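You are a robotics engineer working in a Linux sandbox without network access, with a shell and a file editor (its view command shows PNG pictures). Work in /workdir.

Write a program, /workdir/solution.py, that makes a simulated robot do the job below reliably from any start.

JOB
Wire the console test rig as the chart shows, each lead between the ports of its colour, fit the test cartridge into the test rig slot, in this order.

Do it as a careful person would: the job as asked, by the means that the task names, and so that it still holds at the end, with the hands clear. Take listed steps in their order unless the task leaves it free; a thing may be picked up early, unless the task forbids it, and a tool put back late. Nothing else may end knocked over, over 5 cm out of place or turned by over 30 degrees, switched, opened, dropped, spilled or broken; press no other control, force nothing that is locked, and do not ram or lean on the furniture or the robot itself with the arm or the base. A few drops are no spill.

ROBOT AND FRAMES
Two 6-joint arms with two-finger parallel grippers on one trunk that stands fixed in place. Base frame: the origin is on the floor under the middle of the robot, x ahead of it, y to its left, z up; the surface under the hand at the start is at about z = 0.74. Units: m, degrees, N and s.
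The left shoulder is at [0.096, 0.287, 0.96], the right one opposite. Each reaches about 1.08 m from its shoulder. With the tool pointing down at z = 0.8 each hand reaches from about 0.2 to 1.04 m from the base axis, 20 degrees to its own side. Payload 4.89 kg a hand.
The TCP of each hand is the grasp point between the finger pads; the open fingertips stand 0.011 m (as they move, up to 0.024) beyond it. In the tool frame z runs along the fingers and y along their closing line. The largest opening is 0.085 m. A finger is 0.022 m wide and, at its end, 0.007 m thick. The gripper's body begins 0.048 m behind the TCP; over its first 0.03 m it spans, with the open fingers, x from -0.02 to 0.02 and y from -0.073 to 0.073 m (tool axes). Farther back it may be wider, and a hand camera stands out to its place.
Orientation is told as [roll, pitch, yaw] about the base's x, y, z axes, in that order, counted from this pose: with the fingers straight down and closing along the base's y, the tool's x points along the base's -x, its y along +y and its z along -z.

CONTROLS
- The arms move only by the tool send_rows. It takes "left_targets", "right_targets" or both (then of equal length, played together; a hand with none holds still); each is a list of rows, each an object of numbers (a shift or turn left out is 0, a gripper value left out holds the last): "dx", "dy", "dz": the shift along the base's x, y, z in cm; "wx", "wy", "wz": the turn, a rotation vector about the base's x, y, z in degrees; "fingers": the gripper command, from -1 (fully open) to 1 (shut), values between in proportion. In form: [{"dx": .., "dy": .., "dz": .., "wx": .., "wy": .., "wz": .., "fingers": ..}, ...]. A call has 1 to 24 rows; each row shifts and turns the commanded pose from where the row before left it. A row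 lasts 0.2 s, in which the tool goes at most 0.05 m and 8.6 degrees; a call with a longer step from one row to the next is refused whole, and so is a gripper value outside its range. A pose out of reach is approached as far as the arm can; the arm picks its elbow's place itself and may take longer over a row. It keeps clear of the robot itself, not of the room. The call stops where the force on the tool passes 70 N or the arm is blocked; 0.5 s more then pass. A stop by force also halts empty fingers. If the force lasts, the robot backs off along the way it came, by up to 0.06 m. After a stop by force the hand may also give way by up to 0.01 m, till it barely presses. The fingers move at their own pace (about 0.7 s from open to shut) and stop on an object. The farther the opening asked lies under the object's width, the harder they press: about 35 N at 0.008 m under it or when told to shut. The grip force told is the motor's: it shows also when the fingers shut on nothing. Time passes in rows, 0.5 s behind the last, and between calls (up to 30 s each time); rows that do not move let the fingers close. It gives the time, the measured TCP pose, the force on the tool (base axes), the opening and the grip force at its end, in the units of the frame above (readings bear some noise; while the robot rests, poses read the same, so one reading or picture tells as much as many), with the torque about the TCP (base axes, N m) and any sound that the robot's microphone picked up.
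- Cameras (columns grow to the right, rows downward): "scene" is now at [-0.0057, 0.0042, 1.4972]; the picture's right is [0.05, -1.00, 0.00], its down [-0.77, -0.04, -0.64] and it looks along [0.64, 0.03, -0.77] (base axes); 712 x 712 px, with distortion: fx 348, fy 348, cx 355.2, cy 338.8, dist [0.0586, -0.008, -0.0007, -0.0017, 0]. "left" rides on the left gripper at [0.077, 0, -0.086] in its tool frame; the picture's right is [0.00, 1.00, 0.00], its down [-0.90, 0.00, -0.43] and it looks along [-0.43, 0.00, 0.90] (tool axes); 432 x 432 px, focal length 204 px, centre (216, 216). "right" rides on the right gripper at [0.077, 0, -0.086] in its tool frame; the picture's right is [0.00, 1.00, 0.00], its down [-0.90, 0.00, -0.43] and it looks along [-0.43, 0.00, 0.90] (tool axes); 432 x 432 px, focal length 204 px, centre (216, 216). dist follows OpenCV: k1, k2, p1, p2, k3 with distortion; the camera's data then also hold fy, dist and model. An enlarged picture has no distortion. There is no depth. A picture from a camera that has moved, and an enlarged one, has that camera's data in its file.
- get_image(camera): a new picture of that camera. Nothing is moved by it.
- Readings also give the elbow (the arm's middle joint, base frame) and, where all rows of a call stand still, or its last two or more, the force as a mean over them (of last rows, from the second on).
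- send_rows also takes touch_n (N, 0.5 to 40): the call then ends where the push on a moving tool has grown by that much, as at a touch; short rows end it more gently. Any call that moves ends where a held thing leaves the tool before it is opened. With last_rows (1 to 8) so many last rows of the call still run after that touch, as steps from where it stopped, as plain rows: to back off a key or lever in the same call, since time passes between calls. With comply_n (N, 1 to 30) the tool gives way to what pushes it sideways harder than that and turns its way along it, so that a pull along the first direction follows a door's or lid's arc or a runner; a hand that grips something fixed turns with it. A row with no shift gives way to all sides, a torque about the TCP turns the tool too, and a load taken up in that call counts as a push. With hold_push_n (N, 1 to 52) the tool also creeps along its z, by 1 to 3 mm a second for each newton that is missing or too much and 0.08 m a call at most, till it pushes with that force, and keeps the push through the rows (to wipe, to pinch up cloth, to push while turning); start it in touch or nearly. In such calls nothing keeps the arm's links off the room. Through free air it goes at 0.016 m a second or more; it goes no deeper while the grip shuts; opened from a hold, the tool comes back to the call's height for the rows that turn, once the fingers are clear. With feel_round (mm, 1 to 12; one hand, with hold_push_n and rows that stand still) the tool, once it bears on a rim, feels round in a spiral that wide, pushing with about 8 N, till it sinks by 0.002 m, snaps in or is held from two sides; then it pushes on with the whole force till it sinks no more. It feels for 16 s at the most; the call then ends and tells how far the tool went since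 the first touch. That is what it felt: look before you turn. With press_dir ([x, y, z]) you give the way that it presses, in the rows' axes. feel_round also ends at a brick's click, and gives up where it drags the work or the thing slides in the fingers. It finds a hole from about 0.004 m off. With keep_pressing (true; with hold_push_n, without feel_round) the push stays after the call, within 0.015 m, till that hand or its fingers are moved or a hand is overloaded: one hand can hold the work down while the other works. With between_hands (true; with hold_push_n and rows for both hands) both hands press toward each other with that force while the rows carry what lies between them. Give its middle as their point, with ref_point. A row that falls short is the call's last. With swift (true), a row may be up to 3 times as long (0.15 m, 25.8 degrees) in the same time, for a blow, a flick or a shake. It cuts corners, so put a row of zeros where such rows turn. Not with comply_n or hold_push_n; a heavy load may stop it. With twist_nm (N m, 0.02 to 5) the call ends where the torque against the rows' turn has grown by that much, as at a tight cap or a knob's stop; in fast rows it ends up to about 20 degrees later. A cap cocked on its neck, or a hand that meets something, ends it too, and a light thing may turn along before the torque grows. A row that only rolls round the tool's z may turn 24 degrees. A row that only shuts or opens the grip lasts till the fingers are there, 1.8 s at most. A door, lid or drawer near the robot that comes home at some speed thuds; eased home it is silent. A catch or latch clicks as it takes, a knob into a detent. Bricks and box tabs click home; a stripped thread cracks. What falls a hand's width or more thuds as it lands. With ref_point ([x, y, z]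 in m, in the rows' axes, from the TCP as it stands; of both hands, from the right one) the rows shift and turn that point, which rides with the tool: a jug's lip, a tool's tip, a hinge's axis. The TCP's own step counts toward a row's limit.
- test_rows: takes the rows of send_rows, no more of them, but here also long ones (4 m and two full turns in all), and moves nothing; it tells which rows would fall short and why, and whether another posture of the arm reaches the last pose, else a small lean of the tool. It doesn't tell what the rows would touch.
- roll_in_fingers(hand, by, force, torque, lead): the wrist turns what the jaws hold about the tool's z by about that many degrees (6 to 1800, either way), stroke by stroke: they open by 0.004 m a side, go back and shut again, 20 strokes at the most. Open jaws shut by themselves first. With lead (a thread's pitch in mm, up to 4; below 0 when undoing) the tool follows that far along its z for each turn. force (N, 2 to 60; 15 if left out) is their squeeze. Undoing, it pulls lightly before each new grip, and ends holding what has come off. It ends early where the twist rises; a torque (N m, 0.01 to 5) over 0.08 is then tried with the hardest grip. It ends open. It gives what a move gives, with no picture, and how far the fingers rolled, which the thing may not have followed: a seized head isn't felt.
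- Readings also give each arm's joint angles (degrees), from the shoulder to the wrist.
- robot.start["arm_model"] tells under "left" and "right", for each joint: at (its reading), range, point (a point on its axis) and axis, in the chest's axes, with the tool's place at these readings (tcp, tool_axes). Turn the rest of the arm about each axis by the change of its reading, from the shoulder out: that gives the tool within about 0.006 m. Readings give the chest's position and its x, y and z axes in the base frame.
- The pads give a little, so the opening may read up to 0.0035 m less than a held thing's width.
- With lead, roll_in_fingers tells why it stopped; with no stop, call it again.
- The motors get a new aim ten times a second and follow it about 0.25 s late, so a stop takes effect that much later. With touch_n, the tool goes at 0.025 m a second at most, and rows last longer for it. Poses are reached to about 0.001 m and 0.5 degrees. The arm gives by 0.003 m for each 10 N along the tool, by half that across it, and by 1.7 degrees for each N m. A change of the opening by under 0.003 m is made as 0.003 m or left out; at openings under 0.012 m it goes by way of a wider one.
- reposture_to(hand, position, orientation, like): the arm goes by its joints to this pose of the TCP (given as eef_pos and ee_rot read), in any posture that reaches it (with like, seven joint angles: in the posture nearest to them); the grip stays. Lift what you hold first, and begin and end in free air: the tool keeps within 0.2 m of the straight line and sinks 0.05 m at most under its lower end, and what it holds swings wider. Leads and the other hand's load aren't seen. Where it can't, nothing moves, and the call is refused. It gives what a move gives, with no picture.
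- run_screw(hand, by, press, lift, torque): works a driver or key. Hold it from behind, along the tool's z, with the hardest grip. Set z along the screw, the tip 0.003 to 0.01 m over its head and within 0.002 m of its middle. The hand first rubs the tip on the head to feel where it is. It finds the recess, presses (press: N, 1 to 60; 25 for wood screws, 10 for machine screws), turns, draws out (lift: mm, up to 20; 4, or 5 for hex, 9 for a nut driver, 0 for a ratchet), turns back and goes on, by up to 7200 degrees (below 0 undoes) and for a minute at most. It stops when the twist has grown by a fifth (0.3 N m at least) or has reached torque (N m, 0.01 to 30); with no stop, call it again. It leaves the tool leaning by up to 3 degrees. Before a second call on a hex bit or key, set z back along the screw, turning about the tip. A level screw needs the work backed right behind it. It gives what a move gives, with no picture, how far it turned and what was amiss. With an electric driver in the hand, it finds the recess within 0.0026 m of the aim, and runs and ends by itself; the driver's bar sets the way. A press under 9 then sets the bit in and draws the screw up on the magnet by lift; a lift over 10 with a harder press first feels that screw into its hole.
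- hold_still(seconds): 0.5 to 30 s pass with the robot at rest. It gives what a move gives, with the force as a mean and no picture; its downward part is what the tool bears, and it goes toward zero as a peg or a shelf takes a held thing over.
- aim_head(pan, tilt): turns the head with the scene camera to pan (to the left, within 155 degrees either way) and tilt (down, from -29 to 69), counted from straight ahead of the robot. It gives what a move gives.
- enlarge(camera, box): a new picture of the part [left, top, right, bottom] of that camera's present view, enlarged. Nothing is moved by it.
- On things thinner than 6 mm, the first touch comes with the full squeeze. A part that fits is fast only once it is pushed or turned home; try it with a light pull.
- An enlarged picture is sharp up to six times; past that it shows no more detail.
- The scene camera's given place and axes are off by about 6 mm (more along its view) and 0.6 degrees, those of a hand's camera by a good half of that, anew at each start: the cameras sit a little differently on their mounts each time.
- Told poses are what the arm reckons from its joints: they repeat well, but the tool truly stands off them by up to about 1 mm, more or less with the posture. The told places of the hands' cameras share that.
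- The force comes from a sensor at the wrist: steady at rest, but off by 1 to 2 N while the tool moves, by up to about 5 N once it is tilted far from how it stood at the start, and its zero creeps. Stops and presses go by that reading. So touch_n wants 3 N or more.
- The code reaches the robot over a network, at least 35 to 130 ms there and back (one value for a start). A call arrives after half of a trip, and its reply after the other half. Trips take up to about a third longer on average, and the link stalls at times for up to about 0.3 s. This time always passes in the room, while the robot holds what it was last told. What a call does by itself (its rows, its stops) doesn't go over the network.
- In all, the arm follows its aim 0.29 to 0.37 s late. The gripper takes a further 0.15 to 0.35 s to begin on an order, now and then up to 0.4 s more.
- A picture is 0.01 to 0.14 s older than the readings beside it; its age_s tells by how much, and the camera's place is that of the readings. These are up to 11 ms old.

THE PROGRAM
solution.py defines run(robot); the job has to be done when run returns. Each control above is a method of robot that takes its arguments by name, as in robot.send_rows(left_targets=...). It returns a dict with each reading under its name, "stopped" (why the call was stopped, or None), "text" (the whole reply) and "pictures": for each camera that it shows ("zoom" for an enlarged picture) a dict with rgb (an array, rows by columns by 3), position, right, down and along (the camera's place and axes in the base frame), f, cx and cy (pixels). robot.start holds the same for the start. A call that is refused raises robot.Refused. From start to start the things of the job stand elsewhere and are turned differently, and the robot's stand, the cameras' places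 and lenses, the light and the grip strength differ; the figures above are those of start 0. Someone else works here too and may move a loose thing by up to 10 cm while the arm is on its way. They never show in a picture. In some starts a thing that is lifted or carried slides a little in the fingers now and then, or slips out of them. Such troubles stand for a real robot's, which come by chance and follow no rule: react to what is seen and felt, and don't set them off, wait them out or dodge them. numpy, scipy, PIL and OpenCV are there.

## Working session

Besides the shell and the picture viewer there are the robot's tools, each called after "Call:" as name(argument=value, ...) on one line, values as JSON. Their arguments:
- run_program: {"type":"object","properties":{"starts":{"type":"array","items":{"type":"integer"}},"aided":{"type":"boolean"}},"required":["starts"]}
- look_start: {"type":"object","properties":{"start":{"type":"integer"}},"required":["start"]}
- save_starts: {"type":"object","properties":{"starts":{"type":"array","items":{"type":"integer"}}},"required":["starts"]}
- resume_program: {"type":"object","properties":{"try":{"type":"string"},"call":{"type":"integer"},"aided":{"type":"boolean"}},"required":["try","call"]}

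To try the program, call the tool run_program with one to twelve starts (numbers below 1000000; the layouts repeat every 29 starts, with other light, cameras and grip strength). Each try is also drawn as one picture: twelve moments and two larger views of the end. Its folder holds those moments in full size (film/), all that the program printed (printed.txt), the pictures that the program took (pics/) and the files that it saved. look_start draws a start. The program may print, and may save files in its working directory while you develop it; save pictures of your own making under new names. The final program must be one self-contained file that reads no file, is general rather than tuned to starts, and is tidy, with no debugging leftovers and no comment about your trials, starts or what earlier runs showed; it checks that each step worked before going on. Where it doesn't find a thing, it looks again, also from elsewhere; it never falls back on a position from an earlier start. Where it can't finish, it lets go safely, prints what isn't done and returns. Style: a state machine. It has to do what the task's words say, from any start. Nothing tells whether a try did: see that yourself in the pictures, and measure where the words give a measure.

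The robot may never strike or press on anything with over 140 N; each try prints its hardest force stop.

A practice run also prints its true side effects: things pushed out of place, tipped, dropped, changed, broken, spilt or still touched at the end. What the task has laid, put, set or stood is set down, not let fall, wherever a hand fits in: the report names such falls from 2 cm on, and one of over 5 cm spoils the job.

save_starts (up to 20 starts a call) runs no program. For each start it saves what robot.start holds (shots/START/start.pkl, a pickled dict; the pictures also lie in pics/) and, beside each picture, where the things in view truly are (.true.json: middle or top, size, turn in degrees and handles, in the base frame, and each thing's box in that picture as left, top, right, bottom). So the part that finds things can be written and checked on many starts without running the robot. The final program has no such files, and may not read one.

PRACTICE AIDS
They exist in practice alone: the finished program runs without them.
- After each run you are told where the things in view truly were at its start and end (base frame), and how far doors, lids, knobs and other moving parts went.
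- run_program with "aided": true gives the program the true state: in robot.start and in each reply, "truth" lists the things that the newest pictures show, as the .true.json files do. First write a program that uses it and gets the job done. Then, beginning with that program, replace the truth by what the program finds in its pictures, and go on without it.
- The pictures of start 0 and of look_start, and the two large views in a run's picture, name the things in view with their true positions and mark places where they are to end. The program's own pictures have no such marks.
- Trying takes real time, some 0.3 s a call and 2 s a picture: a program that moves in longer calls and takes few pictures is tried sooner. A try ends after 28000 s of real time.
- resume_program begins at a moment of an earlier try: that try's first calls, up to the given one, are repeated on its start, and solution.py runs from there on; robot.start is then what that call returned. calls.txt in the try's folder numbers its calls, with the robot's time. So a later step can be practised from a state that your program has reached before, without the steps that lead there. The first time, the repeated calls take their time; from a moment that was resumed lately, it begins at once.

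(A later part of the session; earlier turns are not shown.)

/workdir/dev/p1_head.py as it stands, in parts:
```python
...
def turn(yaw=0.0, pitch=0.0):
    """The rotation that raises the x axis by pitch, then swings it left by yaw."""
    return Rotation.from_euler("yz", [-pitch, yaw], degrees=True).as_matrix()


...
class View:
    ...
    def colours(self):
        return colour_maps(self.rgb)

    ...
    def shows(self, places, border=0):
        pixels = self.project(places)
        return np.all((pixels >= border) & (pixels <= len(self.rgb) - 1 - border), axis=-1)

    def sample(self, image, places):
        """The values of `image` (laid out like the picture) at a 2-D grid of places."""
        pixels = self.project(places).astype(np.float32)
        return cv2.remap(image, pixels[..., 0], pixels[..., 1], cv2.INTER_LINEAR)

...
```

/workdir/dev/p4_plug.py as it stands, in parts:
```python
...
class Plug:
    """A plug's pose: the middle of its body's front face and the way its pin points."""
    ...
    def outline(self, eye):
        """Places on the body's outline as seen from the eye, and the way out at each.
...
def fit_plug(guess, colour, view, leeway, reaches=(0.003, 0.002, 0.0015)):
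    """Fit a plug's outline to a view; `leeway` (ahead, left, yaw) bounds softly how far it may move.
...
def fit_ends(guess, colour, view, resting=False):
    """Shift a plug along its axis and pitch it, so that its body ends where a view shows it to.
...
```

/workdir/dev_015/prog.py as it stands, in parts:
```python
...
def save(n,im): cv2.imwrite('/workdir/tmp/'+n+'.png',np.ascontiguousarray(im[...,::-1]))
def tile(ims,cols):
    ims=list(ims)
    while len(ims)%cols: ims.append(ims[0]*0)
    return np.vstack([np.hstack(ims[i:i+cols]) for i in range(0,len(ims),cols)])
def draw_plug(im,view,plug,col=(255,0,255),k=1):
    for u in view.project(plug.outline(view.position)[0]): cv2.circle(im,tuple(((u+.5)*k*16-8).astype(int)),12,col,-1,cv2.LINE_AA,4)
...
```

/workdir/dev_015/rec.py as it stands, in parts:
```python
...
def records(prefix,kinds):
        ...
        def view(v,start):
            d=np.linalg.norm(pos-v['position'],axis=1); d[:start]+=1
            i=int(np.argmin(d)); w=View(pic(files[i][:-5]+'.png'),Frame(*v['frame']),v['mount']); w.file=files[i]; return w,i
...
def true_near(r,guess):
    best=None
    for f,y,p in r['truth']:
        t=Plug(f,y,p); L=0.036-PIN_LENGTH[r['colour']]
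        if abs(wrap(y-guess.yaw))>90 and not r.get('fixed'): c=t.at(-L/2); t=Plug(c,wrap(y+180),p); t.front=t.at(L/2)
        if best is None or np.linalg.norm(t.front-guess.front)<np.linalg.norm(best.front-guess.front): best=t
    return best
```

```bash
cd /workdir && python3 dev/sum2.py 018 19 12 14 17 18 | cut -c1-1500; grep -n "white" -A3 runs/018_start19/log.txt | head -90
```

```text
--- 018_start12
--- F2 >-284L ok | blu F(-102,-46,y83,r0/24) >-171R ok | red F2 >-117L ok | red F(-112,117,y81,r0/24) >56R ok | whi F2 >-72L ok | 142 whi F(-75,179,y66,r0/24) >102R[2.6,-1.7,p-3.0] NOFIT PUT_DOWN | 157 whi F(-86,130,y64,r0/24) >102R NOFIT PUT_DOWN | 172 whi F(-83,128,y63,r0/24) >102R NOFIT PUT_DOWN | 187 whi F(-83,128,y63,r0/24) >102R NOFIT PUT_DOWN | 202 whi F(-82,128,y62,r0/24) >102R[-5.8,-9.1,p-29.3] PUT_DOWN | whi F(-76,137,y63,r0/24) >102R[1.7,-1.2,p-3.2] NOFIT ok | yel F2 >-27L ok | yel F(-92,212,y76,r0/24) >147R ok | bla F2 >207L ok | bla F(-112,445,y80,r0/24) >298R ok | 322 --- [1.51.5] [1.1.51.] [0.51.1.] [1.51.] | 330 --- C:[0.0287,0.394,0.7842]L thud DROP16/31 | 347 --- C:[0.0305,0.3939,0.7941]L DROP14/20 | --- C:[0.0467,0.2173,0.8475]L ok
--- 018_start14
--- F2 thud >-284L ok | blu F(-87,-48,y75,r0/24) >-171R ok | red F2 >-117L ok | red F(-84,116,y73,r0/24) >56R ok | whi F2 >-72L ok | whi F(-150,209,y99,r0/24) >102R ok | yel F2 >-27L ok | yel F(-75,205,y70,r0/24) >147R ok | bla F2 >207L ok | 227 bla F(-34,490,y75,r0/24) >298R[-4.4,5.3,p23.1] PUT_DOWN | 242 bla F(-81,409,y45,r0/24) >298R[-1.8,2.6,p11.8] PUT_DOWN | bla F(-77,404,y40,r0/24) >298R RIMFIT ok | 277 --- [0.50.5] [1.1.1.] [1.1.1.] [0.50.5] | 286 --- C:[0.029,0.394,0.7841]L DROP16/31 | 304 --- C:[0.0307,0.3927,0.7939]L DROP8/20 | --- C:[0.0368,0.3316,0.8505]L ok
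--- 018_start17
 34 --- F0 F0 F0 F0 F0 F(92,-557,y36,r0/24) >-284L ok | blu F(-104,-48,y78,r0/24) >-171R ok | red F2 >-117L ok | red F(-95,112,y75,r0/24) >56R ok | whi F2 >-72L ok | whi F(-78,219,y81,r0/24) >102R ok | yel F2 >-27L ok | yel F(-93,211,y104,r0/24) >147R ok | bla F2 >207L ok | bla F(-102,444,y76,r0/24) >298R ok | 264 --- [1.1.] [1.51.51.] [0.50.50.5] [1.0.5] | 273 --- C:[0.0274,0.3944,0.7846]L DROP17/31 | 291 --- C:[0.0308,0.3758,0.7974]L STAND_CARTRIDGE | 311 --- C:[0.0268,0.5212,0.7704]L DROP32/38 | --- NOSLOT NOSLOT C:[0.0466,0.2147,0.8477]L ok
--- 018_start18
--- F2 >-284L ok | blu F(-133,-6,y98,r0/24) >-171R ok | red F2 >-117L ok | red F(-84,117,y73,r0/24) >56R ok | 119 whi F0 F0 F0 F0 F0 F0 F2 >-72L ok | whi F(-78,185,y67,r0/24) >102R ok | yel F2 >-27L ok | yel F(-76,205,y70,r0/24) >147R ok | bla F2 >207L ok | bla F(-109,444,y79,r0/24) >298R ok | 266 --- [1.1.] [1.51.51.5] [0.50.50.5] [0.50.5] | 275 --- C:[0.0305,0.3934,0.7838]L thud DROP7/31 | 293 --- C:[0.0315,0.396,0.7928]L DROP23/28 | --- NOSLOT NOSLOT C:[0.0511,0.2145,0.8472]L ok
--- 018_start19
--- F2 >-284L[1.9,-1.8,p0.2] ok | blu F(-99,-44,y70,r0/24) >-171R[2.9,-2.6,p0.3] ok | red F2 >-117L ok | red F(-75,113,y69,r0/24) >56R ok | whi F2 >-72L ok | 142 whi F(-39,159,y57,r0/24) CLOSEFAIL | 146 whi F(-40,159,y59,r0/24) CLOSEFAIL | 150 whi F(-40,159,y58,r0/24) CLOSEFAIL | 154 whi F(-40,159,y58,r0/24) CLOSEFAIL | 158 whi F(-40,159,y58,r0/24) CLOSEFAIL | 162 whi F(-40,159,y59,r0/24) CLOSEFAIL | 166 whi F(-40,159,y58,r0/24) CLOSEFAIL | 170 whi F(-40,159,y58,r0/24) CLOSEFAIL | 174 whi F(-40,159,y58,r0/24) CLOSEFAIL | 178 whi F(-40,159,y58,r0/24) CLOSEFAIL | 182 whi F(-40,159,y58,r0/24) CLOSEFAIL | 186 whi F(-40,159,y58,r0/24) CLOSEFAIL | 190 whi F(-40,159,y58,r0/24) CLOSEFAIL GIVE_UP
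7: 34  49.6 spot white [ 0.0543 -0.4648  0.746 ]
8- 34  49.6 spot yellow [0.2549 0.4922 0.746 ]
9- 34  49.6 spot black [-0.0112  0.4738  0.746 ]
10- 34  49.6 == choose_lead  
--
79:119 203.8 == find_plug white left
80-122 210.5 found ['(0.052,-0.468,0.7460 y26 p0.0 s1.07) room 0/24', '(0.070,-0.506,0.7460 y26 p0.0 s1.07) room 0/24'] None
81:122 210.5 == take_plug white right
82-124 212.9 close (0.053,-0.468,0.7460 y26 p-2.3 s1.07) 1 1 err[ 0.7 -0.1 -1.1] dyaw 0.3 dpitch -2.3 (true 0)
83-126 215.1 settle [-0.1  0.6  0.3] [0.1 0.4 0.4]
84-128 219.0 gripped err[ 0.7 -0.1 -1.1] dyaw 0.3 dpitch -2.3 (true 0) footing [ 0. 24.] off [0.1 0.2 0.7] w 0.0125 hold [-15.7   0.   21. ] 7.3
85:128 219.0 == lay_lead white right
86:131 233.1 == check_hold white right
87-133 236.0 inhand moved [2. 0. 1.] p 3.1 (5.8) 1 1 err[ 1.9 -0.7 -0.9] dyaw 0.7 dpitch -0.2 (true 6) w 0.0125 port -0.0717 1
88:133 236.0 == sight_port white right
89-135 239.1 port [-0.4 -0.3  0. ]
90:135 239.1 == push_plug white right
91-137 242.4 settle [ 0.8 -0.6  0.4] [-0.2  0.1 -0.3]
92-139 247.3 heard snap
93-139 247.3 pushed  snap [ 2.2  0.9 -0.6] [-1.5  0.1  1. ]
94:140 248.8 == release_plug white right
95:142 251.7 == choose_lead white right
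96:142 251.7 == find_plug white right
97-144 254.4 found ['(-0.039,0.159,0.7460 y57 p0.0 s1.06) room 0/24'] None
98:144 254.4 == take_plug white right
99-146 258.2 close (-0.036,0.164,0.7460 y58 p0.0 s1.06) 0 1 err[ 4.2  0.6 -3.7] dyaw 0.9 dpitch -7.0 (true 7)
100:146 258.2 == choose_lead white right
101:146 258.2 == find_plug white right
102-148 261.9 found ['(-0.040,0.159,0.7460 y59 p0.0 s1.05) room 0/24'] None
103:148 261.9 == take_plug white right
104-150 265.7 close (-0.037,0.164,0.7460 y59 p0.0 s1.05) 0 1 err[ 3.9  0.6 -3.7] dyaw 1.3 dpitch -7.0 (true 7)
105:150 265.7 == choose_lead white right
106:150 265.7 == find_plug white right
107-152 269.4 found ['(-0.040,0.159,0.7460 y58 p0.0 s1.05) room 0/24'] None
108:152 269.4 == take_plug white right
109-154 273.3 close (-0.036,0.164,0.7460 y58 p0.0 s1.05) 0 1 err[ 4.4  0.7 -3.7] dyaw 1.2 dpitch -7.0 (true 7)
110:154 273.3 == choose_lead white right
111:154 273.3 == find_plug white right
112-156 277.0 found ['(-0.040,0.159,0.7460 y58 p0.0 s1.05) room 0/24'] None
113:156 277.0 == take_plug white right
114-158 280.8 close (-0.036,0.164,0.7460 y59 p0.0 s1.05) 0 1 err[ 4.3  0.7 -3.7] dyaw 1.3 dpitch -7.0 (true 7)
115:158 280.8 == choose_lead white right
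116:158 280.8 == find_plug white right
117-160 284.5 found ['(-0.040,0.159,0.7460 y58 p0.0 s1.05) room 0/24'] None
118:160 284.5 == take_plug white right
119-162 288.3 close (-0.036,0.164,0.7460 y59 p0.0 s1.05) 0 1 err[ 4.2  0.5 -3.7] dyaw 1.4 dpitch -7.0 (true 7)
120:162 288.3 == choose_lead white right
121:162 288.3 == find_plug white right
122-164 292.0 found ['(-0.040,0.159,0.7460 y59 p0.0 s1.05) room 0/24'] None
123:164 292.0 == take_plug white right
124-166 295.7 close (-0.037,0.164,0.7460 y59 p0.0 s1.05) 0 1 err[ 4.1  0.8 -3.7] dyaw 1.4 dpitch -7.0 (true 7)
125:166 295.7 == choose_lead white right
126:166 295.7 == find_plug white right
127-168 299.4 found ['(-0.040,0.159,0.7460 y58 p0.0 s1.06) room 0/24'] None
128:168 299.4 == take_plug white right
129-170 303.3 close (-0.037,0.164,0.7460 y59 p0.0 s1.06) 0 1 err[ 4.2  0.9 -3.7] dyaw 1.4 dpitch -7.0 (true 7)
130:170 303.3 == choose_lead white right
131:170 303.3 == find_plug white right
132-172 307.0 found ['(-0.040,0.159,0.7460 y58 p0.0 s1.04) room 0/24'] None
133:172 307.0 == take_plug white right
134-174 310.7 close (-0.037,0.164,0.7460 y58 p0.0 s1.04) 0 1 err[ 3.8  0.7 -3.7] dyaw 1.1 dpitch -7.0 (true 7)
135:174 310.7 == choose_lead white right
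136:174 310.7 == find_plug white right
137-176 314.4 found ['(-0.040,0.159,0.7460 y58 p0.0 s1.05) room 0/24'] None
138:176 314.4 == take_plug white right
139-178 318.1 close (-0.036,0.164,0.7460 y59 p0.0 s1.05) 0 1 err[ 4.5  0.7 -3.7] dyaw 1.3 dpitch -7.0 (true 7)
140:178 318.1 == choose_lead white right
141:178 318.1 == find_plug white right
142-180 321.8 found ['(-0.040,0.159,0.7460 y58 p0.0 s1.06) room 0/24'] None
143:180 321.8 == take_plug white right
144-182 325.6 close (-0.036,0.164,0.7460 y59 p0.0 s1.06) 0 1 err[ 4.1  0.6 -3.7] dyaw 1.4 dpitch -7.0 (true 7)
145:182 325.6 == choose_lead white right
146:182 325.6 == find_plug white right
147-183 329.3 MOVE right True [ 0.2  3.2 -0.3] 0.1 Pose(position=array([0.0178, 0.1592, 0.8838]), yaw=0.0, pitch=np.float64(0.0))
148-184 329.3 found ['(-0.040,0.159,0.7460 y58 p0.0 s1.05) room 0/24'] None
149:184 329.3 == take_plug white right
150-186 333.1 close (-0.037,0.164,0.7460 y58 p0.0 s1.05) 0 1 err[ 4.1  0.7 -3.7] dyaw 1.1 dpitch -7.0 (true 7)
151:186 333.1 == choose_lead white right
152:186 333.1 == find_plug white right
153-188 336.7 found ['(-0.040,0.159,0.7460 y58 p0.0 s1.05) room 0/24'] None
154:188 336.7 == take_plug white right
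155-190 340.5 close (-0.037,0.164,0.7460 y58 p0.0 s1.05) 0 1 err[ 3.8  0.7 -3.7] dyaw 1.1 dpitch -7.0 (true 7)
156:190 340.5 == choose_lead white right
157:190 340.5 == find_plug white right
158-191 344.2 MOVE right True [0.  3.2 0.3] 0.2 Pose(position=array([0.0179, 0.1591, 0.8838]), yaw=0.0, pitch=np.float64(0.0))
159-192 344.2 found ['(-0.040,0.159,0.7460 y58 p0.0 s1.05) room 0/24'] None
160:192 344.2 == take_plug white right
161-194 348.0 close (-0.037,0.164,0.7460 y59 p0.0 s1.05) 0 1 err[ 3.7  0.9 -3.7] dyaw 1.2 dpitch -7.0 (true 7)
162:194 348.0 == choose_lead white right
163:194 348.0 == give_up white right
```

```bash
cd /workdir && cat dev/prog.py dev/t7.py dev/x5.py
```

```text
import glob,json,pickle,sys,time,os
def LOG(*a): LOGS.append(a)
LOGS=[]
for _f in sorted(glob.glob('/workdir/dev/p[0-9]*_*.py')): exec(compile(open(_f).read(),_f,'exec'))
np.set_printoptions(precision=4,suppress=True,linewidth=160)
def pic(f):
    j=json.load(open(f[:-4]+'.json')); c={k:(np.array(v) if isinstance(v,list) else v) for k,v in j.items()}; c['rgb']=cv2.imread(f)[...,::-1].copy(); return c
def save(n,im): cv2.imwrite('/workdir/tmp/'+n+'.png',np.ascontiguousarray(im[...,::-1]))
def tile(ims,cols):
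    ims=list(ims)
    while len(ims)%cols: ims.append(ims[0]*0)
    return np.vstack([np.hstack(ims[i:i+cols]) for i in range(0,len(ims),cols)])
def draw_plug(im,view,plug,col=(255,0,255),k=1):
    for u in view.project(plug.outline(view.position)[0]): cv2.circle(im,tuple(((u+.5)*k*16-8).astype(int)),12,col,-1,cv2.LINE_AA,4)
def draw_box(im,view,box,col=(255,255,0),k=1):
    c=box_points(box); u=((view.project(c)+.5)*k).astype(int)
    for i in range(8):
        for b in (1,2,4):
            if not i&b: cv2.line(im,tuple(u[i]),tuple(u[i|b]),col,1)
PAL=dict(bench=(0,90,0),white=(255,255,255),black=(120,120,120),red=(255,0,0),yellow=(255,255,0),blue=(0,80,255),purple=(200,0,255))
def paint(cm): return np.clip(sum(cm[k][...,None]*np.array(c) for k,c in PAL.items()),0,255).astype(np.uint8)
from rec import *
run=sys.argv[1]; starts=sys.argv[2].split(',')
R=records(run,('found',))
ims=[]
for s in starts:
    for col in ('white','red','yellow','black','blue'):
        rs=[r for r in R if r['run']==f'{run}_start{s}' and r['colour']==col and abs(r['middle'][0]+0.12)<0.0005]
        if not rs: ims.append(np.zeros((200,300,3),np.uint8)); continue
        r=rs[0]; v=r['view']
        xs=np.linspace(0.04,-0.22,200); ys=r['middle'][1]+np.linspace(0.195,-0.195,300)
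        im=v.sample(v.rgb,point(0,0,LYING_Z)+xs[:,None,None]*X+ys[None,:,None]*Y).copy()
        cv2.putText(im,f'{s} {col}',(3,12),0,0.4,(255,255,0),1); ims.append(im)
save('a',tile(ims,5))

class Trial(Job):
    drops = 0
    def push_cartridge(s):
        if s.drops >= 2: return super().push_cartridge()
        h = s.hand
        rng = np.random.default_rng(s.drops + int(abs(s.robot.start['left_eef_pos'][0] * 1e4 + s.robot.start['right_eef_pos'][1] * 1e5)))
        s.drops += 1
        over = h.within_wrist_range(s.grasp.standing(SLOT + 0.02 * Z, s.grasp.slot_yaw))
        lifted = h.pose.shifted(0.02 * Z).at_least(over.position[2])
        path = h.path([lifted, Pose(lifted.position, over.yaw), over], 0.1, 1)
        k = rng.integers(4, len(path) - 3)
        h.move(*path[:k], speed=0.11)
        h.move(*path[k:k + 4], speed=0.11, opening=0.016)
        note('DROP', f'{k}/{len(path)}', h.pose)
        return s.release_cartridge(s.find_cartridge)
```

```bash
cd /workdir/dev && cat > t15.py <<'E'
from rec import *
R=records('018',('inhand',))+records('017',('inhand',))+records('015',('inhand',)); rows=[]; ims=[]
def stats(plug,colour,view):
    plug,rim,sides=fit_plug(plug,colour,view,(0.0005,0.001,3.0),(0.0015,))
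    places,outward=plug.outline(view.position)
    inside=(places-0.0012*outward)[None]
    b=view.sample(view.colours['bench'],inside)[0]>0.5
    return round(rim,2),round(sides,2),round(b.mean(),2),round(view.shows(places).mean(),2)
for r in R:
    g=Plug(*r['guess']); v=r['view']; c=r['colour']
    p=fit_ends(g,c,v); t=true_near(r,g)
    if t is None: continue
    q=fit_plug(g,c,v,(0.003,0.001,1.0))[0]
    sp,sq=stats(p,c,v),stats(q,c,v)
    rows.append((t.pitch-g.pitch,p.pitch-t.pitch))
    if abs(p.pitch-t.pitch)>4 or abs(t.pitch-g.pitch)>7 or sp[2]>0.05 or sp[0]<0.3:
        print(r['run'],c,'true-guess',round(t.pitch-g.pitch),((t.front-g.front)@turn(g.yaw)*1000).round(1),'fit-true',round(p.pitch-t.pitch),sp,sq)
        im=v.rgb.copy(); draw_plug(im,v,p,(0,255,255)); im=cv2.resize(im,(300,300)); cv2.putText(im,r['run'][:3]+' '+r['run'][9:],(3,12),0,0.4,(255,255,0),1); ims.append(im)
rows=np.array(rows); print(len(rows),np.percentile(rows,[0,1,5,25,50,75,95,99,100],axis=0).T.round(1))
save('a',tile(ims[:20],5))
E
time python3 t15.py
```

```text
018_start12 white true-guess 3 [-2.6  0.2  1.7] fit-true -32 (np.float64(0.2), np.float64(0.46), np.float64(0.17), np.float64(1.0)) (np.float64(1.0), np.float64(0.5), np.float64(0.12), np.float64(1.0))
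018_start12 white true-guess 2 [-1.8 -1.8  0.4] fit-true -31 (np.float64(0.1), np.float64(0.46), np.float64(0.16), np.float64(1.0)) (np.float64(1.0), np.float64(0.5), np.float64(0.12), np.float64(1.0))
018_start12 white true-guess 2 [-2.6 -1.7  0.9] fit-true -30 (np.float64(0.2), np.float64(0.38), np.float64(0.19), np.float64(1.0)) (np.float64(1.0), np.float64(0.48), np.float64(0.14), np.float64(1.0))
018_start12 white true-guess 2 [-2.1 -2.1  1. ] fit-true -30 (np.float64(0.3), np.float64(0.46), np.float64(0.16), np.float64(1.0)) (np.float64(0.9), np.float64(0.42), np.float64(0.12), np.float64(1.0))
018_start12 white true-guess 3 [-2.9 -1.9  1.1] fit-true -29 (np.float64(0.2), np.float64(0.44), np.float64(0.05), np.float64(1.0)) (np.float64(1.0), np.float64(0.46), np.float64(0.12), np.float64(1.0))
018_start12 white true-guess 3 [-1.7 -1.   1.2] fit-true -31 (np.float64(0.2), np.float64(0.42), np.float64(0.16), np.float64(1.0)) (np.float64(1.0), np.float64(0.48), np.float64(0.12), np.float64(1.0))
018_start14 black true-guess -3 [-0.8 -0.1 -0.3] fit-true 23 (np.float64(0.8), np.float64(0.48), np.float64(0.09), np.float64(1.0)) (np.float64(0.8), np.float64(0.56), np.float64(0.02), np.float64(1.0))
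018_start14 black true-guess -1 [ 0.1 -0.7  0.3] fit-true 12 (np.float64(0.9), np.float64(0.44), np.float64(0.03), np.float64(1.0)) (np.float64(0.8), np.float64(0.6), np.float64(0.02), np.float64(1.0))
018_start14 black true-guess -1 [-0.1 -1.4 -0.6] fit-true 21 (np.float64(0.4), np.float64(0.46), np.float64(0.12), np.float64(1.0)) (np.float64(0.9), np.float64(0.52), np.float64(0.02), np.float64(1.0))
018_start15 white true-guess 0 [-2.2  0.5 -1.5] fit-true 0 (np.float64(0.8), np.float64(0.08), np.float64(0.07), np.float64(1.0)) (np.float64(1.0), np.float64(0.4), np.float64(0.0), np.float64(1.0))
018_start16 black true-guess -8 [-0.4  0.5 -4.5] fit-true 0 (np.float64(0.8), np.float64(0.21), np.float64(0.0), np.float64(1.0)) (np.float64(0.4), np.float64(0.38), np.float64(0.17), np.float64(1.0))
018_start3 blue true-guess 2 [-0.1 -0.2  0.9] fit-true 18 (np.float64(0.4), np.float64(0.54), np.float64(0.16), np.float64(1.0)) (np.float64(1.0), np.float64(0.79), np.float64(0.0), np.float64(1.0))
017_start1 black true-guess -3 [-1.3 -0.7 -1.4] fit-true 0 (np.float64(0.7), np.float64(0.19), np.float64(0.1), np.float64(1.0)) (np.float64(0.9), np.float64(0.58), np.float64(0.02), np.float64(1.0))
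017_start28 blue true-guess 0 [-0.4  0.8 -0.3] fit-true 20 (np.float64(0.4), np.float64(0.71), np.float64(0.14), np.float64(1.0)) (np.float64(1.0), np.float64(0.94), np.float64(0.0), np.float64(1.0))
017_start28 blue true-guess 1 [17.2  1.2  0.2] fit-true -9 (np.float64(0.0), np.float64(0.67), np.float64(0.0), np.float64(1.0)) (np.float64(0.0), np.float64(0.29), np.float64(0.41), np.float64(1.0))
017_start4 red true-guess 1 [-0.7 -1.1  0.8] fit-true -6 (np.float64(0.2), np.float64(0.65), np.float64(0.0), np.float64(1.0)) (np.float64(0.2), np.float64(0.9), np.float64(0.0), np.float64(1.0))
017_start6 white true-guess 0 [-0.5 -1.4 -0.1] fit-true 0 (np.float64(0.9), np.float64(0.19), np.float64(0.1), np.float64(1.0)) (np.float64(1.0), np.float64(0.73), np.float64(0.0), np.float64(1.0))
017_start9 blue true-guess 1 [-0.7  0.1  0.3] fit-true 19 (np.float64(1.0), np.float64(0.5), np.float64(0.16), np.float64(1.0)) (np.float64(1.0), np.float64(0.9), np.float64(0.0), np.float64(1.0))
017_start9 black true-guess -3 [-16.4   0.4  -1.3] fit-true -10 (np.float64(0.8), np.float64(0.4), np.float64(0.0), np.float64(1.0)) (np.float64(0.0), np.float64(0.17), np.float64(0.21), np.float64(1.0))
015_start1 blue true-guess 11 [-0.3 -0.3  1.5] fit-true -4 (np.float64(1.0), np.float64(0.73), np.float64(0.0), np.float64(1.0)) (np.float64(1.0), np.float64(0.79), np.float64(0.0), np.float64(1.0))
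015_start4 black true-guess -2 [-0.2 -0.6  0.1] fit-true 0 (np.float64(0.5), np.float64(0.19), np.float64(0.17), np.float64(1.0)) (np.float64(0.4), np.float64(0.44), np.float64(0.1), np.float64(1.0))
015_start5 yellow true-guess 0 [-4.2 -3.7  6. ] fit-true 9 (np.float64(0.9), np.float64(0.71), np.float64(0.0), np.float64(1.0)) (np.float64(0.0), np.float64(0.69), np.float64(0.03), np.float64(1.0))
015_start6 blue true-guess 11 [-0.4 -1.1  1.8] fit-true -3 (np.float64(1.0), np.float64(0.19), np.float64(0.0), np.float64(1.0)) (np.float64(1.0), np.float64(0.79), np.float64(0.0), np.float64(1.0))
427 [[ -8.   -4.8  -2.6  -0.8   0.2   1.2   3.2   5.3  11.3]
 [-31.7 -29.8  -2.1  -0.9  -0.3   0.4   1.4  16.6  23.1]]
real	0m44.320s
user	0m39.870s
sys	0m3.309s
```

View /workdir/tmp/a.png

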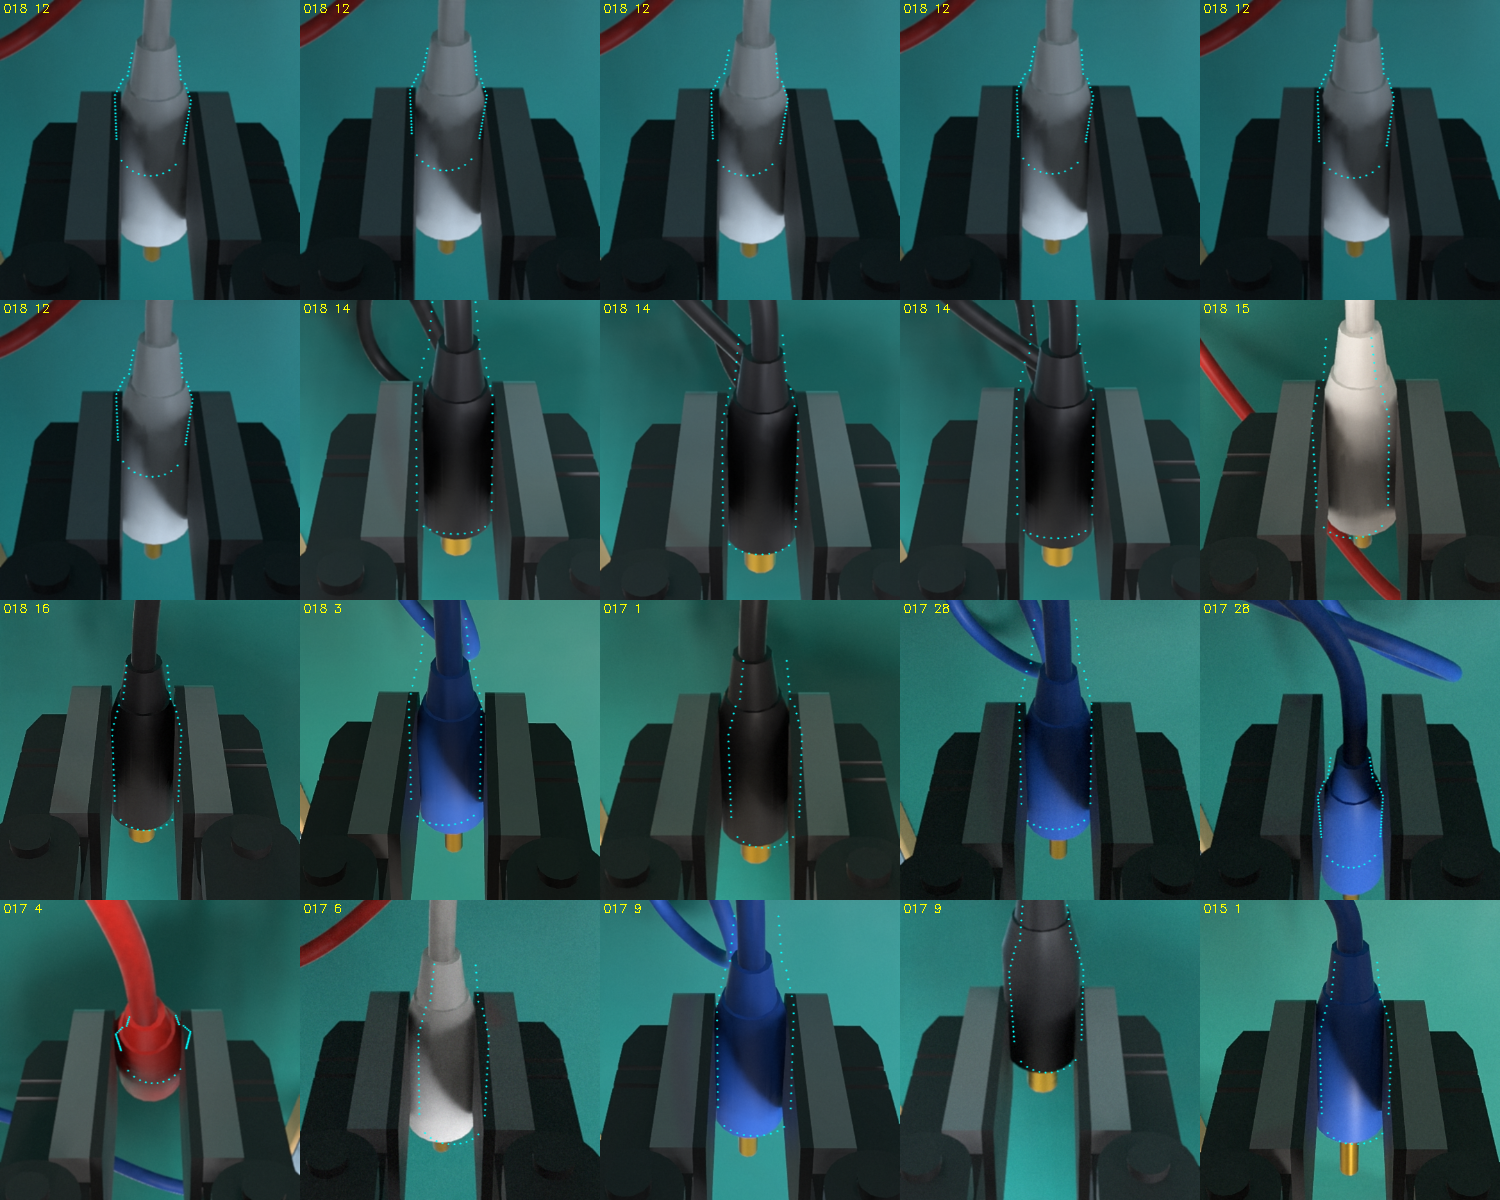

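```bash
cd /workdir/dev && cat > t16.py <<'E'
from rec import *
R=records('018',('close',))+records('017',('close',))+records('015',('close',)); rows=[]; ims=[]
def stats(plug,colour,view):
    plug,rim,sides=fit_plug(plug,colour,view,(0.0005,0.001,3.0),(0.0015,))
    places,outward=plug.outline(view.position)
    inside=(places-0.0012*outward)[None]
    b=view.sample(view.colours['bench'],inside)[0]>0.5
    return np.round([rim,sides,b.mean()],2)
for r in R:
    g=Plug(*r['guess']); v=r['view']; c=r['colour']
    q=fit_plug(g,c,v,(0.003,0.002,4.0))[0]
    p=fit_ends(q,c,v,resting=True); t=true_near(r,g)
    if t is None: continue
    sp,sq=stats(p,c,v),stats(q,c,v)
    rows.append((t.pitch,p.pitch-t.pitch))
    if (abs(p.pitch-t.pitch)>5 or abs(t.pitch)>10 or sp[2]>0.08 or sp[0]<0.3 or sp[1]<0.45) and not (r['run']=='018_start19' and len(ims) and ims[-1][1]=='018_start19'):
        print(r['run'],c,'true',round(t.pitch),'fit',round(p.pitch),((p.front-t.front)@turn(g.yaw)*1000).round(1),sp,'flat',((q.front-t.front)@turn(g.yaw)*1000).round(1),sq)
        im=v.rgb.copy(); draw_plug(im,v,p,(0,255,255)); im=cv2.resize(im,(300,300)); cv2.putText(im,r['run'][:3]+' '+r['run'][9:],(3,12),0,0.4,(255,255,0),1); ims.append((im,r['run']))
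rows=np.array(rows); print(len(rows),np.percentile(rows,[0,1,5,25,50,75,95,99,100],axis=0).T.round(1))
save('a',tile([i[0] for i in ims[:20]],5))
E
time python3 t16.py
```

```text
018_start12 white true 12 fit 8 [ 2.2  2.3 -2.1] [1.   0.98 0.  ] flat [ 3.   2.4 -4.8] [1.   0.96 0.  ]
018_start16 black true 0 fit 5 [ 0.9 -0.1  2.1] [1. 1. 0.] flat [ 1.5 -0.1  0.3] [1. 1. 0.]
018_start16 black true 8 fit 15 [-0.4 -0.5  3.7] [1.   0.96 0.02] flat [ 2.4 -0.4 -2.5] [1. 1. 0.]
017_start0 yellow true 0 fit 20 [-12.4   0.6   9.8] [0.   0.48 0.31] flat [1.  0.6 0.5] [0.8 1.  0. ]
017_start0 yellow true -1 fit 20 [-11.1  -0.2  10.1] [0.   0.58 0.19] flat [ 0.1 -0.2  0.8] [0.8  0.98 0.  ]
017_start9 black true -7 fit 3 [ 4.8 -2.5 -5. ] [1.   0.96 0.  ] flat [ 5.1 -2.5 -6.2] [1.   0.94 0.  ]
015_start0 yellow true 0 fit 20 [-12.3   0.7  11.2] [0.   0.48 0.33] flat [1.  0.7 1.8] [0.8 1.  0. ]
015_start0 yellow true 0 fit 20 [-12.4   0.7  11.2] [0.   0.48 0.33] flat [0.9 0.7 1.8] [0.8 1.  0. ]
015_start0 yellow true 0 fit 20 [-12.3   0.9  11.2] [0.   0.5  0.33] flat [1.  0.8 1.8] [0.8 1.  0. ]
015_start0 yellow true 0 fit 20 [-12.6   0.5  11.2] [0.   0.48 0.33] flat [0.8 0.5 1.8] [0.8 1.  0. ]
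015_start0 yellow true 0 fit 20 [-12.4   0.6  11.2] [0.   0.5  0.33] flat [0.9 0.6 1.8] [0.8 1.  0. ]
015_start0 yellow true 0 fit 20 [-12.2   0.6  11.2] [0.   0.48 0.33] flat [1.1 0.6 1.8] [0.8 1.  0. ]
015_start0 yellow true 0 fit 20 [-12.2   0.5  11.2] [0.   0.48 0.33] flat [1.1 0.4 1.8] [0.8 1.  0. ]
015_start0 yellow true 0 fit 20 [-12.    0.6  11.2] [0.   0.48 0.33] flat [1.3 0.5 1.8] [0.8 1.  0. ]
015_start0 yellow true 0 fit 20 [-12.1   0.5  11.2] [0.   0.5  0.33] flat [1.1 0.5 1.8] [0.8 1.  0. ]
015_start0 yellow true 0 fit 20 [-12.3   0.7  11.2] [0.   0.5  0.33] flat [1.  0.6 1.8] [0.8 1.  0. ]
015_start0 yellow true 0 fit 20 [-12.4   0.6  11.2] [0.   0.5  0.31] flat [0.9 0.6 1.8] [0.8 1.  0. ]
015_start0 yellow true 0 fit 20 [-12.4   0.6  11.2] [0.   0.48 0.33] flat [0.9 0.6 1.8] [0.8 1.  0. ]
015_start0 yellow true 0 fit 20 [-12.2   0.8  11.2] [0.   0.48 0.33] flat [1.1 0.8 1.8] [0.8 1.  0. ]
015_start0 yellow true 0 fit 20 [-12.1   0.7  11.2] [0.   0.5  0.31] flat [1.2 0.7 1.8] [0.8 1.  0. ]
015_start10 black true 0 fit 5 [1.3 0.8 2.1] [1. 1. 0.] flat [2.1 0.8 0.3] [1. 1. 0.]
015_start4 black true 0 fit 5 [ 0.4 -0.1  1.4] [1.   0.98 0.  ] flat [ 1.  -0.1 -0.4] [1. 1. 0.]
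015_start4 black true 0 fit 5 [ 0.3 -0.3  1.3] [1. 1. 0.] flat [ 1.1 -0.3 -0.4] [1. 1. 0.]
015_start5 yellow true -11 fit -10 [ 1.2 -2.1 -0.1] [0.8 1.  0. ] flat [ 1.4 -2.   0. ] [0.8  0.96 0.  ]
015_start5 yellow true 20 fit 20 [ 9.4  7.8 -4.8] [0.7 1.  0. ] flat [  6.    8.  -14.2] [0.   0.83 0.02]
015_start5 yellow true -22 fit -21 [ 1.2 -1.3  0.1] [1.   0.98 0.  ] flat [ 2.  -1.2  0.5] [1.   0.77 0.07]
015_start7 black true 0 fit 5 [-0.7  0.8  2.2] [1. 1. 0.] flat [-0.   0.8  0.4] [1. 1. 0.]
402 [[-22.   -7.    0.    0.    0.    0.    7.    8.   20. ]
 [ -4.2  -3.2  -2.3  -0.4   0.5   1.1   5.2  20.   21. ]]
real	0m39.845s
user	0m35.355s
sys	0m2.975s
```

```bash
cd /workdir/dev && grep -h spot ../runs/018_start17/log.txt ../runs/018_start18/log.txt | head -24; grep -c "spot.*None" ../runs/01[78]_start*/log.txt; ls ../runs/018_start17/pics | sed -n 1,60p | tr '\n' ' '
```

```text
 34  51.1 spot blue None
 34  51.1 spot red [-0.0477  0.5845  0.746 ]
 34  51.1 spot white [-0.0911 -0.4776  0.746 ]
 34  51.1 spot yellow [0.2292 0.3941 0.746 ]
 34  51.1 spot black [-0.0705  0.5063  0.746 ]
 40  51.1 spot blue None
 40  51.1 spot red [-0.0477  0.5845  0.746 ]
 40  51.1 spot white [-0.0911 -0.4776  0.746 ]
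 40  51.1 spot yellow [0.2293 0.3941 0.746 ]
 40  51.1 spot black [-0.0705  0.5063  0.746 ]
 34  51.2 spot blue [ 0.0923 -0.609   0.746 ]
 34  51.2 spot red [0.0017 0.5396 0.746 ]
 34  51.2 spot white None
 34  51.2 spot yellow [0.2085 0.4837 0.746 ]
 34  51.2 spot black [-0.062   0.4729  0.746 ]
126 213.5 spot blue [-0.1334 -0.0055  0.746 ]
126 213.5 spot red [-0.0835  0.1175  0.746 ]
126 213.5 spot white None
126 213.5 spot yellow [0.205  0.5262 0.746 ]
126 213.5 spot black [-0.0726  0.5137  0.746 ]
../runs/017_start0/log.txt:0
../runs/017_start1/log.txt:0
../runs/017_start13/log.txt:0
../runs/017_start21/log.txt:0
../runs/017_start24/log.txt:0
../runs/017_start27/log.txt:0
../runs/017_start28/log.txt:0
../runs/017_start4/log.txt:0
../runs/017_start5/log.txt:0
../runs/017_start6/log.txt:0
../runs/017_start8/log.txt:0
../runs/017_start9/log.txt:0
../runs/018_start10/log.txt:0
../runs/018_start11/log.txt:0
../runs/018_start12/log.txt:0
../runs/018_start14/log.txt:0
../runs/018_start15/log.txt:0
../runs/018_start16/log.txt:0
../runs/018_start17/log.txt:2
../runs/018_start18/log.txt:2
../runs/018_start19/log.txt:0
../runs/018_start2/log.txt:0
../runs/018_start3/log.txt:0
../runs/018_start7/log.txt:0
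000_left.json 000_left.png 000_right.json 000_right.png 000_scene.json 000_scene.png 003_scene.json 003_scene.png 004_zoom.json 004_zoom.png 006_zoom.json 006_zoom.png 009_zoom.json 009_zoom.png 011_zoom.json 011_zoom.png 014_zoom.json 014_zoom.png 017_zoom.json 017_zoom.png 022_zoom.json 022_zoom.png 024_zoom.json 024_zoom.png 027_zoom.json 027_zoom.png 029_zoom.json 029_zoom.png 032_zoom.json 032_zoom.png 036_scene.json 036_scene.png 037_zoom.json 037_zoom.png 038_scene.json 038_scene.png 039_zoom.json 039_zoom.png 040_scene.json 040_scene.png 041_zoom.json 041_zoom.png 042_scene.json 042_scene.png 043_zoom.json 043_zoom.png 044_scene.json 044_scene.png 045_zoom.json 045_zoom.png 046_scene.json 046_scene.png 047_zoom.json 047_zoom.png 050_zoom.json 050_zoom.png 052_zoom.json 052_zoom.png 055_zoom.json 055_zoom.png 
```

```bash
cd /workdir/dev && python3 - <<'E'
import cv2,numpy as np
ims=[cv2.resize(cv2.imread(f'../runs/018_start{s}/pics/{n}.png'),(600,600)) for s in (17,18) for n in ('040_scene','041_zoom')]
cv2.imwrite('../tmp/a.png',np.vstack([np.hstack(ims[:2]),np.hstack(ims[2:])]))
E
```

```text
[ WARN:0@0.043] global loadsave.cpp:275 findDecoder imread_('../runs/018_start18/pics/040_scene.png'): can't open/read file: check file path/integrity
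Traceback (most recent call last):
  File "<stdin>", line 2, in <module>
cv2.error: OpenCV(4.12.0) /io/opencv/modules/imgproc/src/resize.cpp:4208: error: (-215:Assertion failed) !ssize.empty() in function 'resize'
```

View /workdir/tmp/a.png

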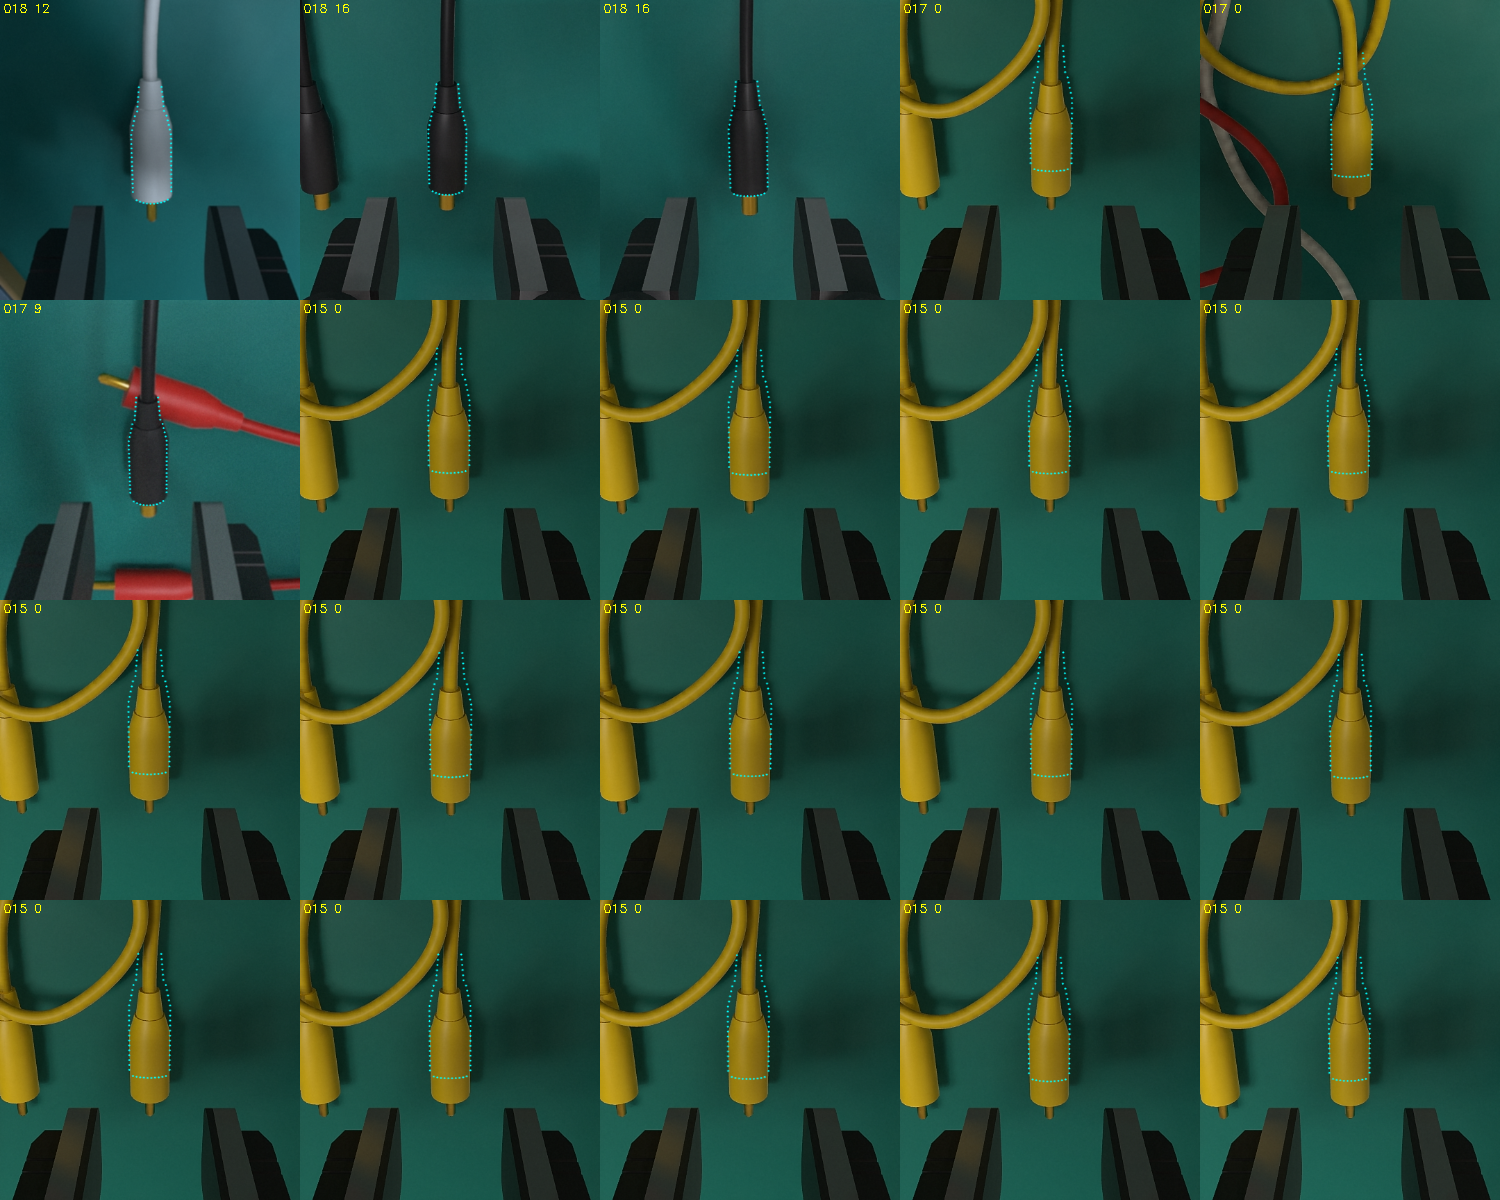

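```bash
cd /workdir/dev && python3 - <<'E'
import cv2,numpy as np,glob
ims=[]
for s in (17,18):
    sc=sorted(glob.glob(f'../runs/018_start{s}/pics/0[34]*_scene.png'))[2]; n=int(sc.split('/')[-1][:3])
    ims+=[cv2.resize(cv2.imread(f),(600,600)) for f in (sc,f'../runs/018_start{s}/pics/{n+1:03d}_zoom.png')]
cv2.imwrite('../tmp/a.png',np.vstack([np.hstack(ims[:2]),np.hstack(ims[2:])]))
E
```

```text
(no output)
```

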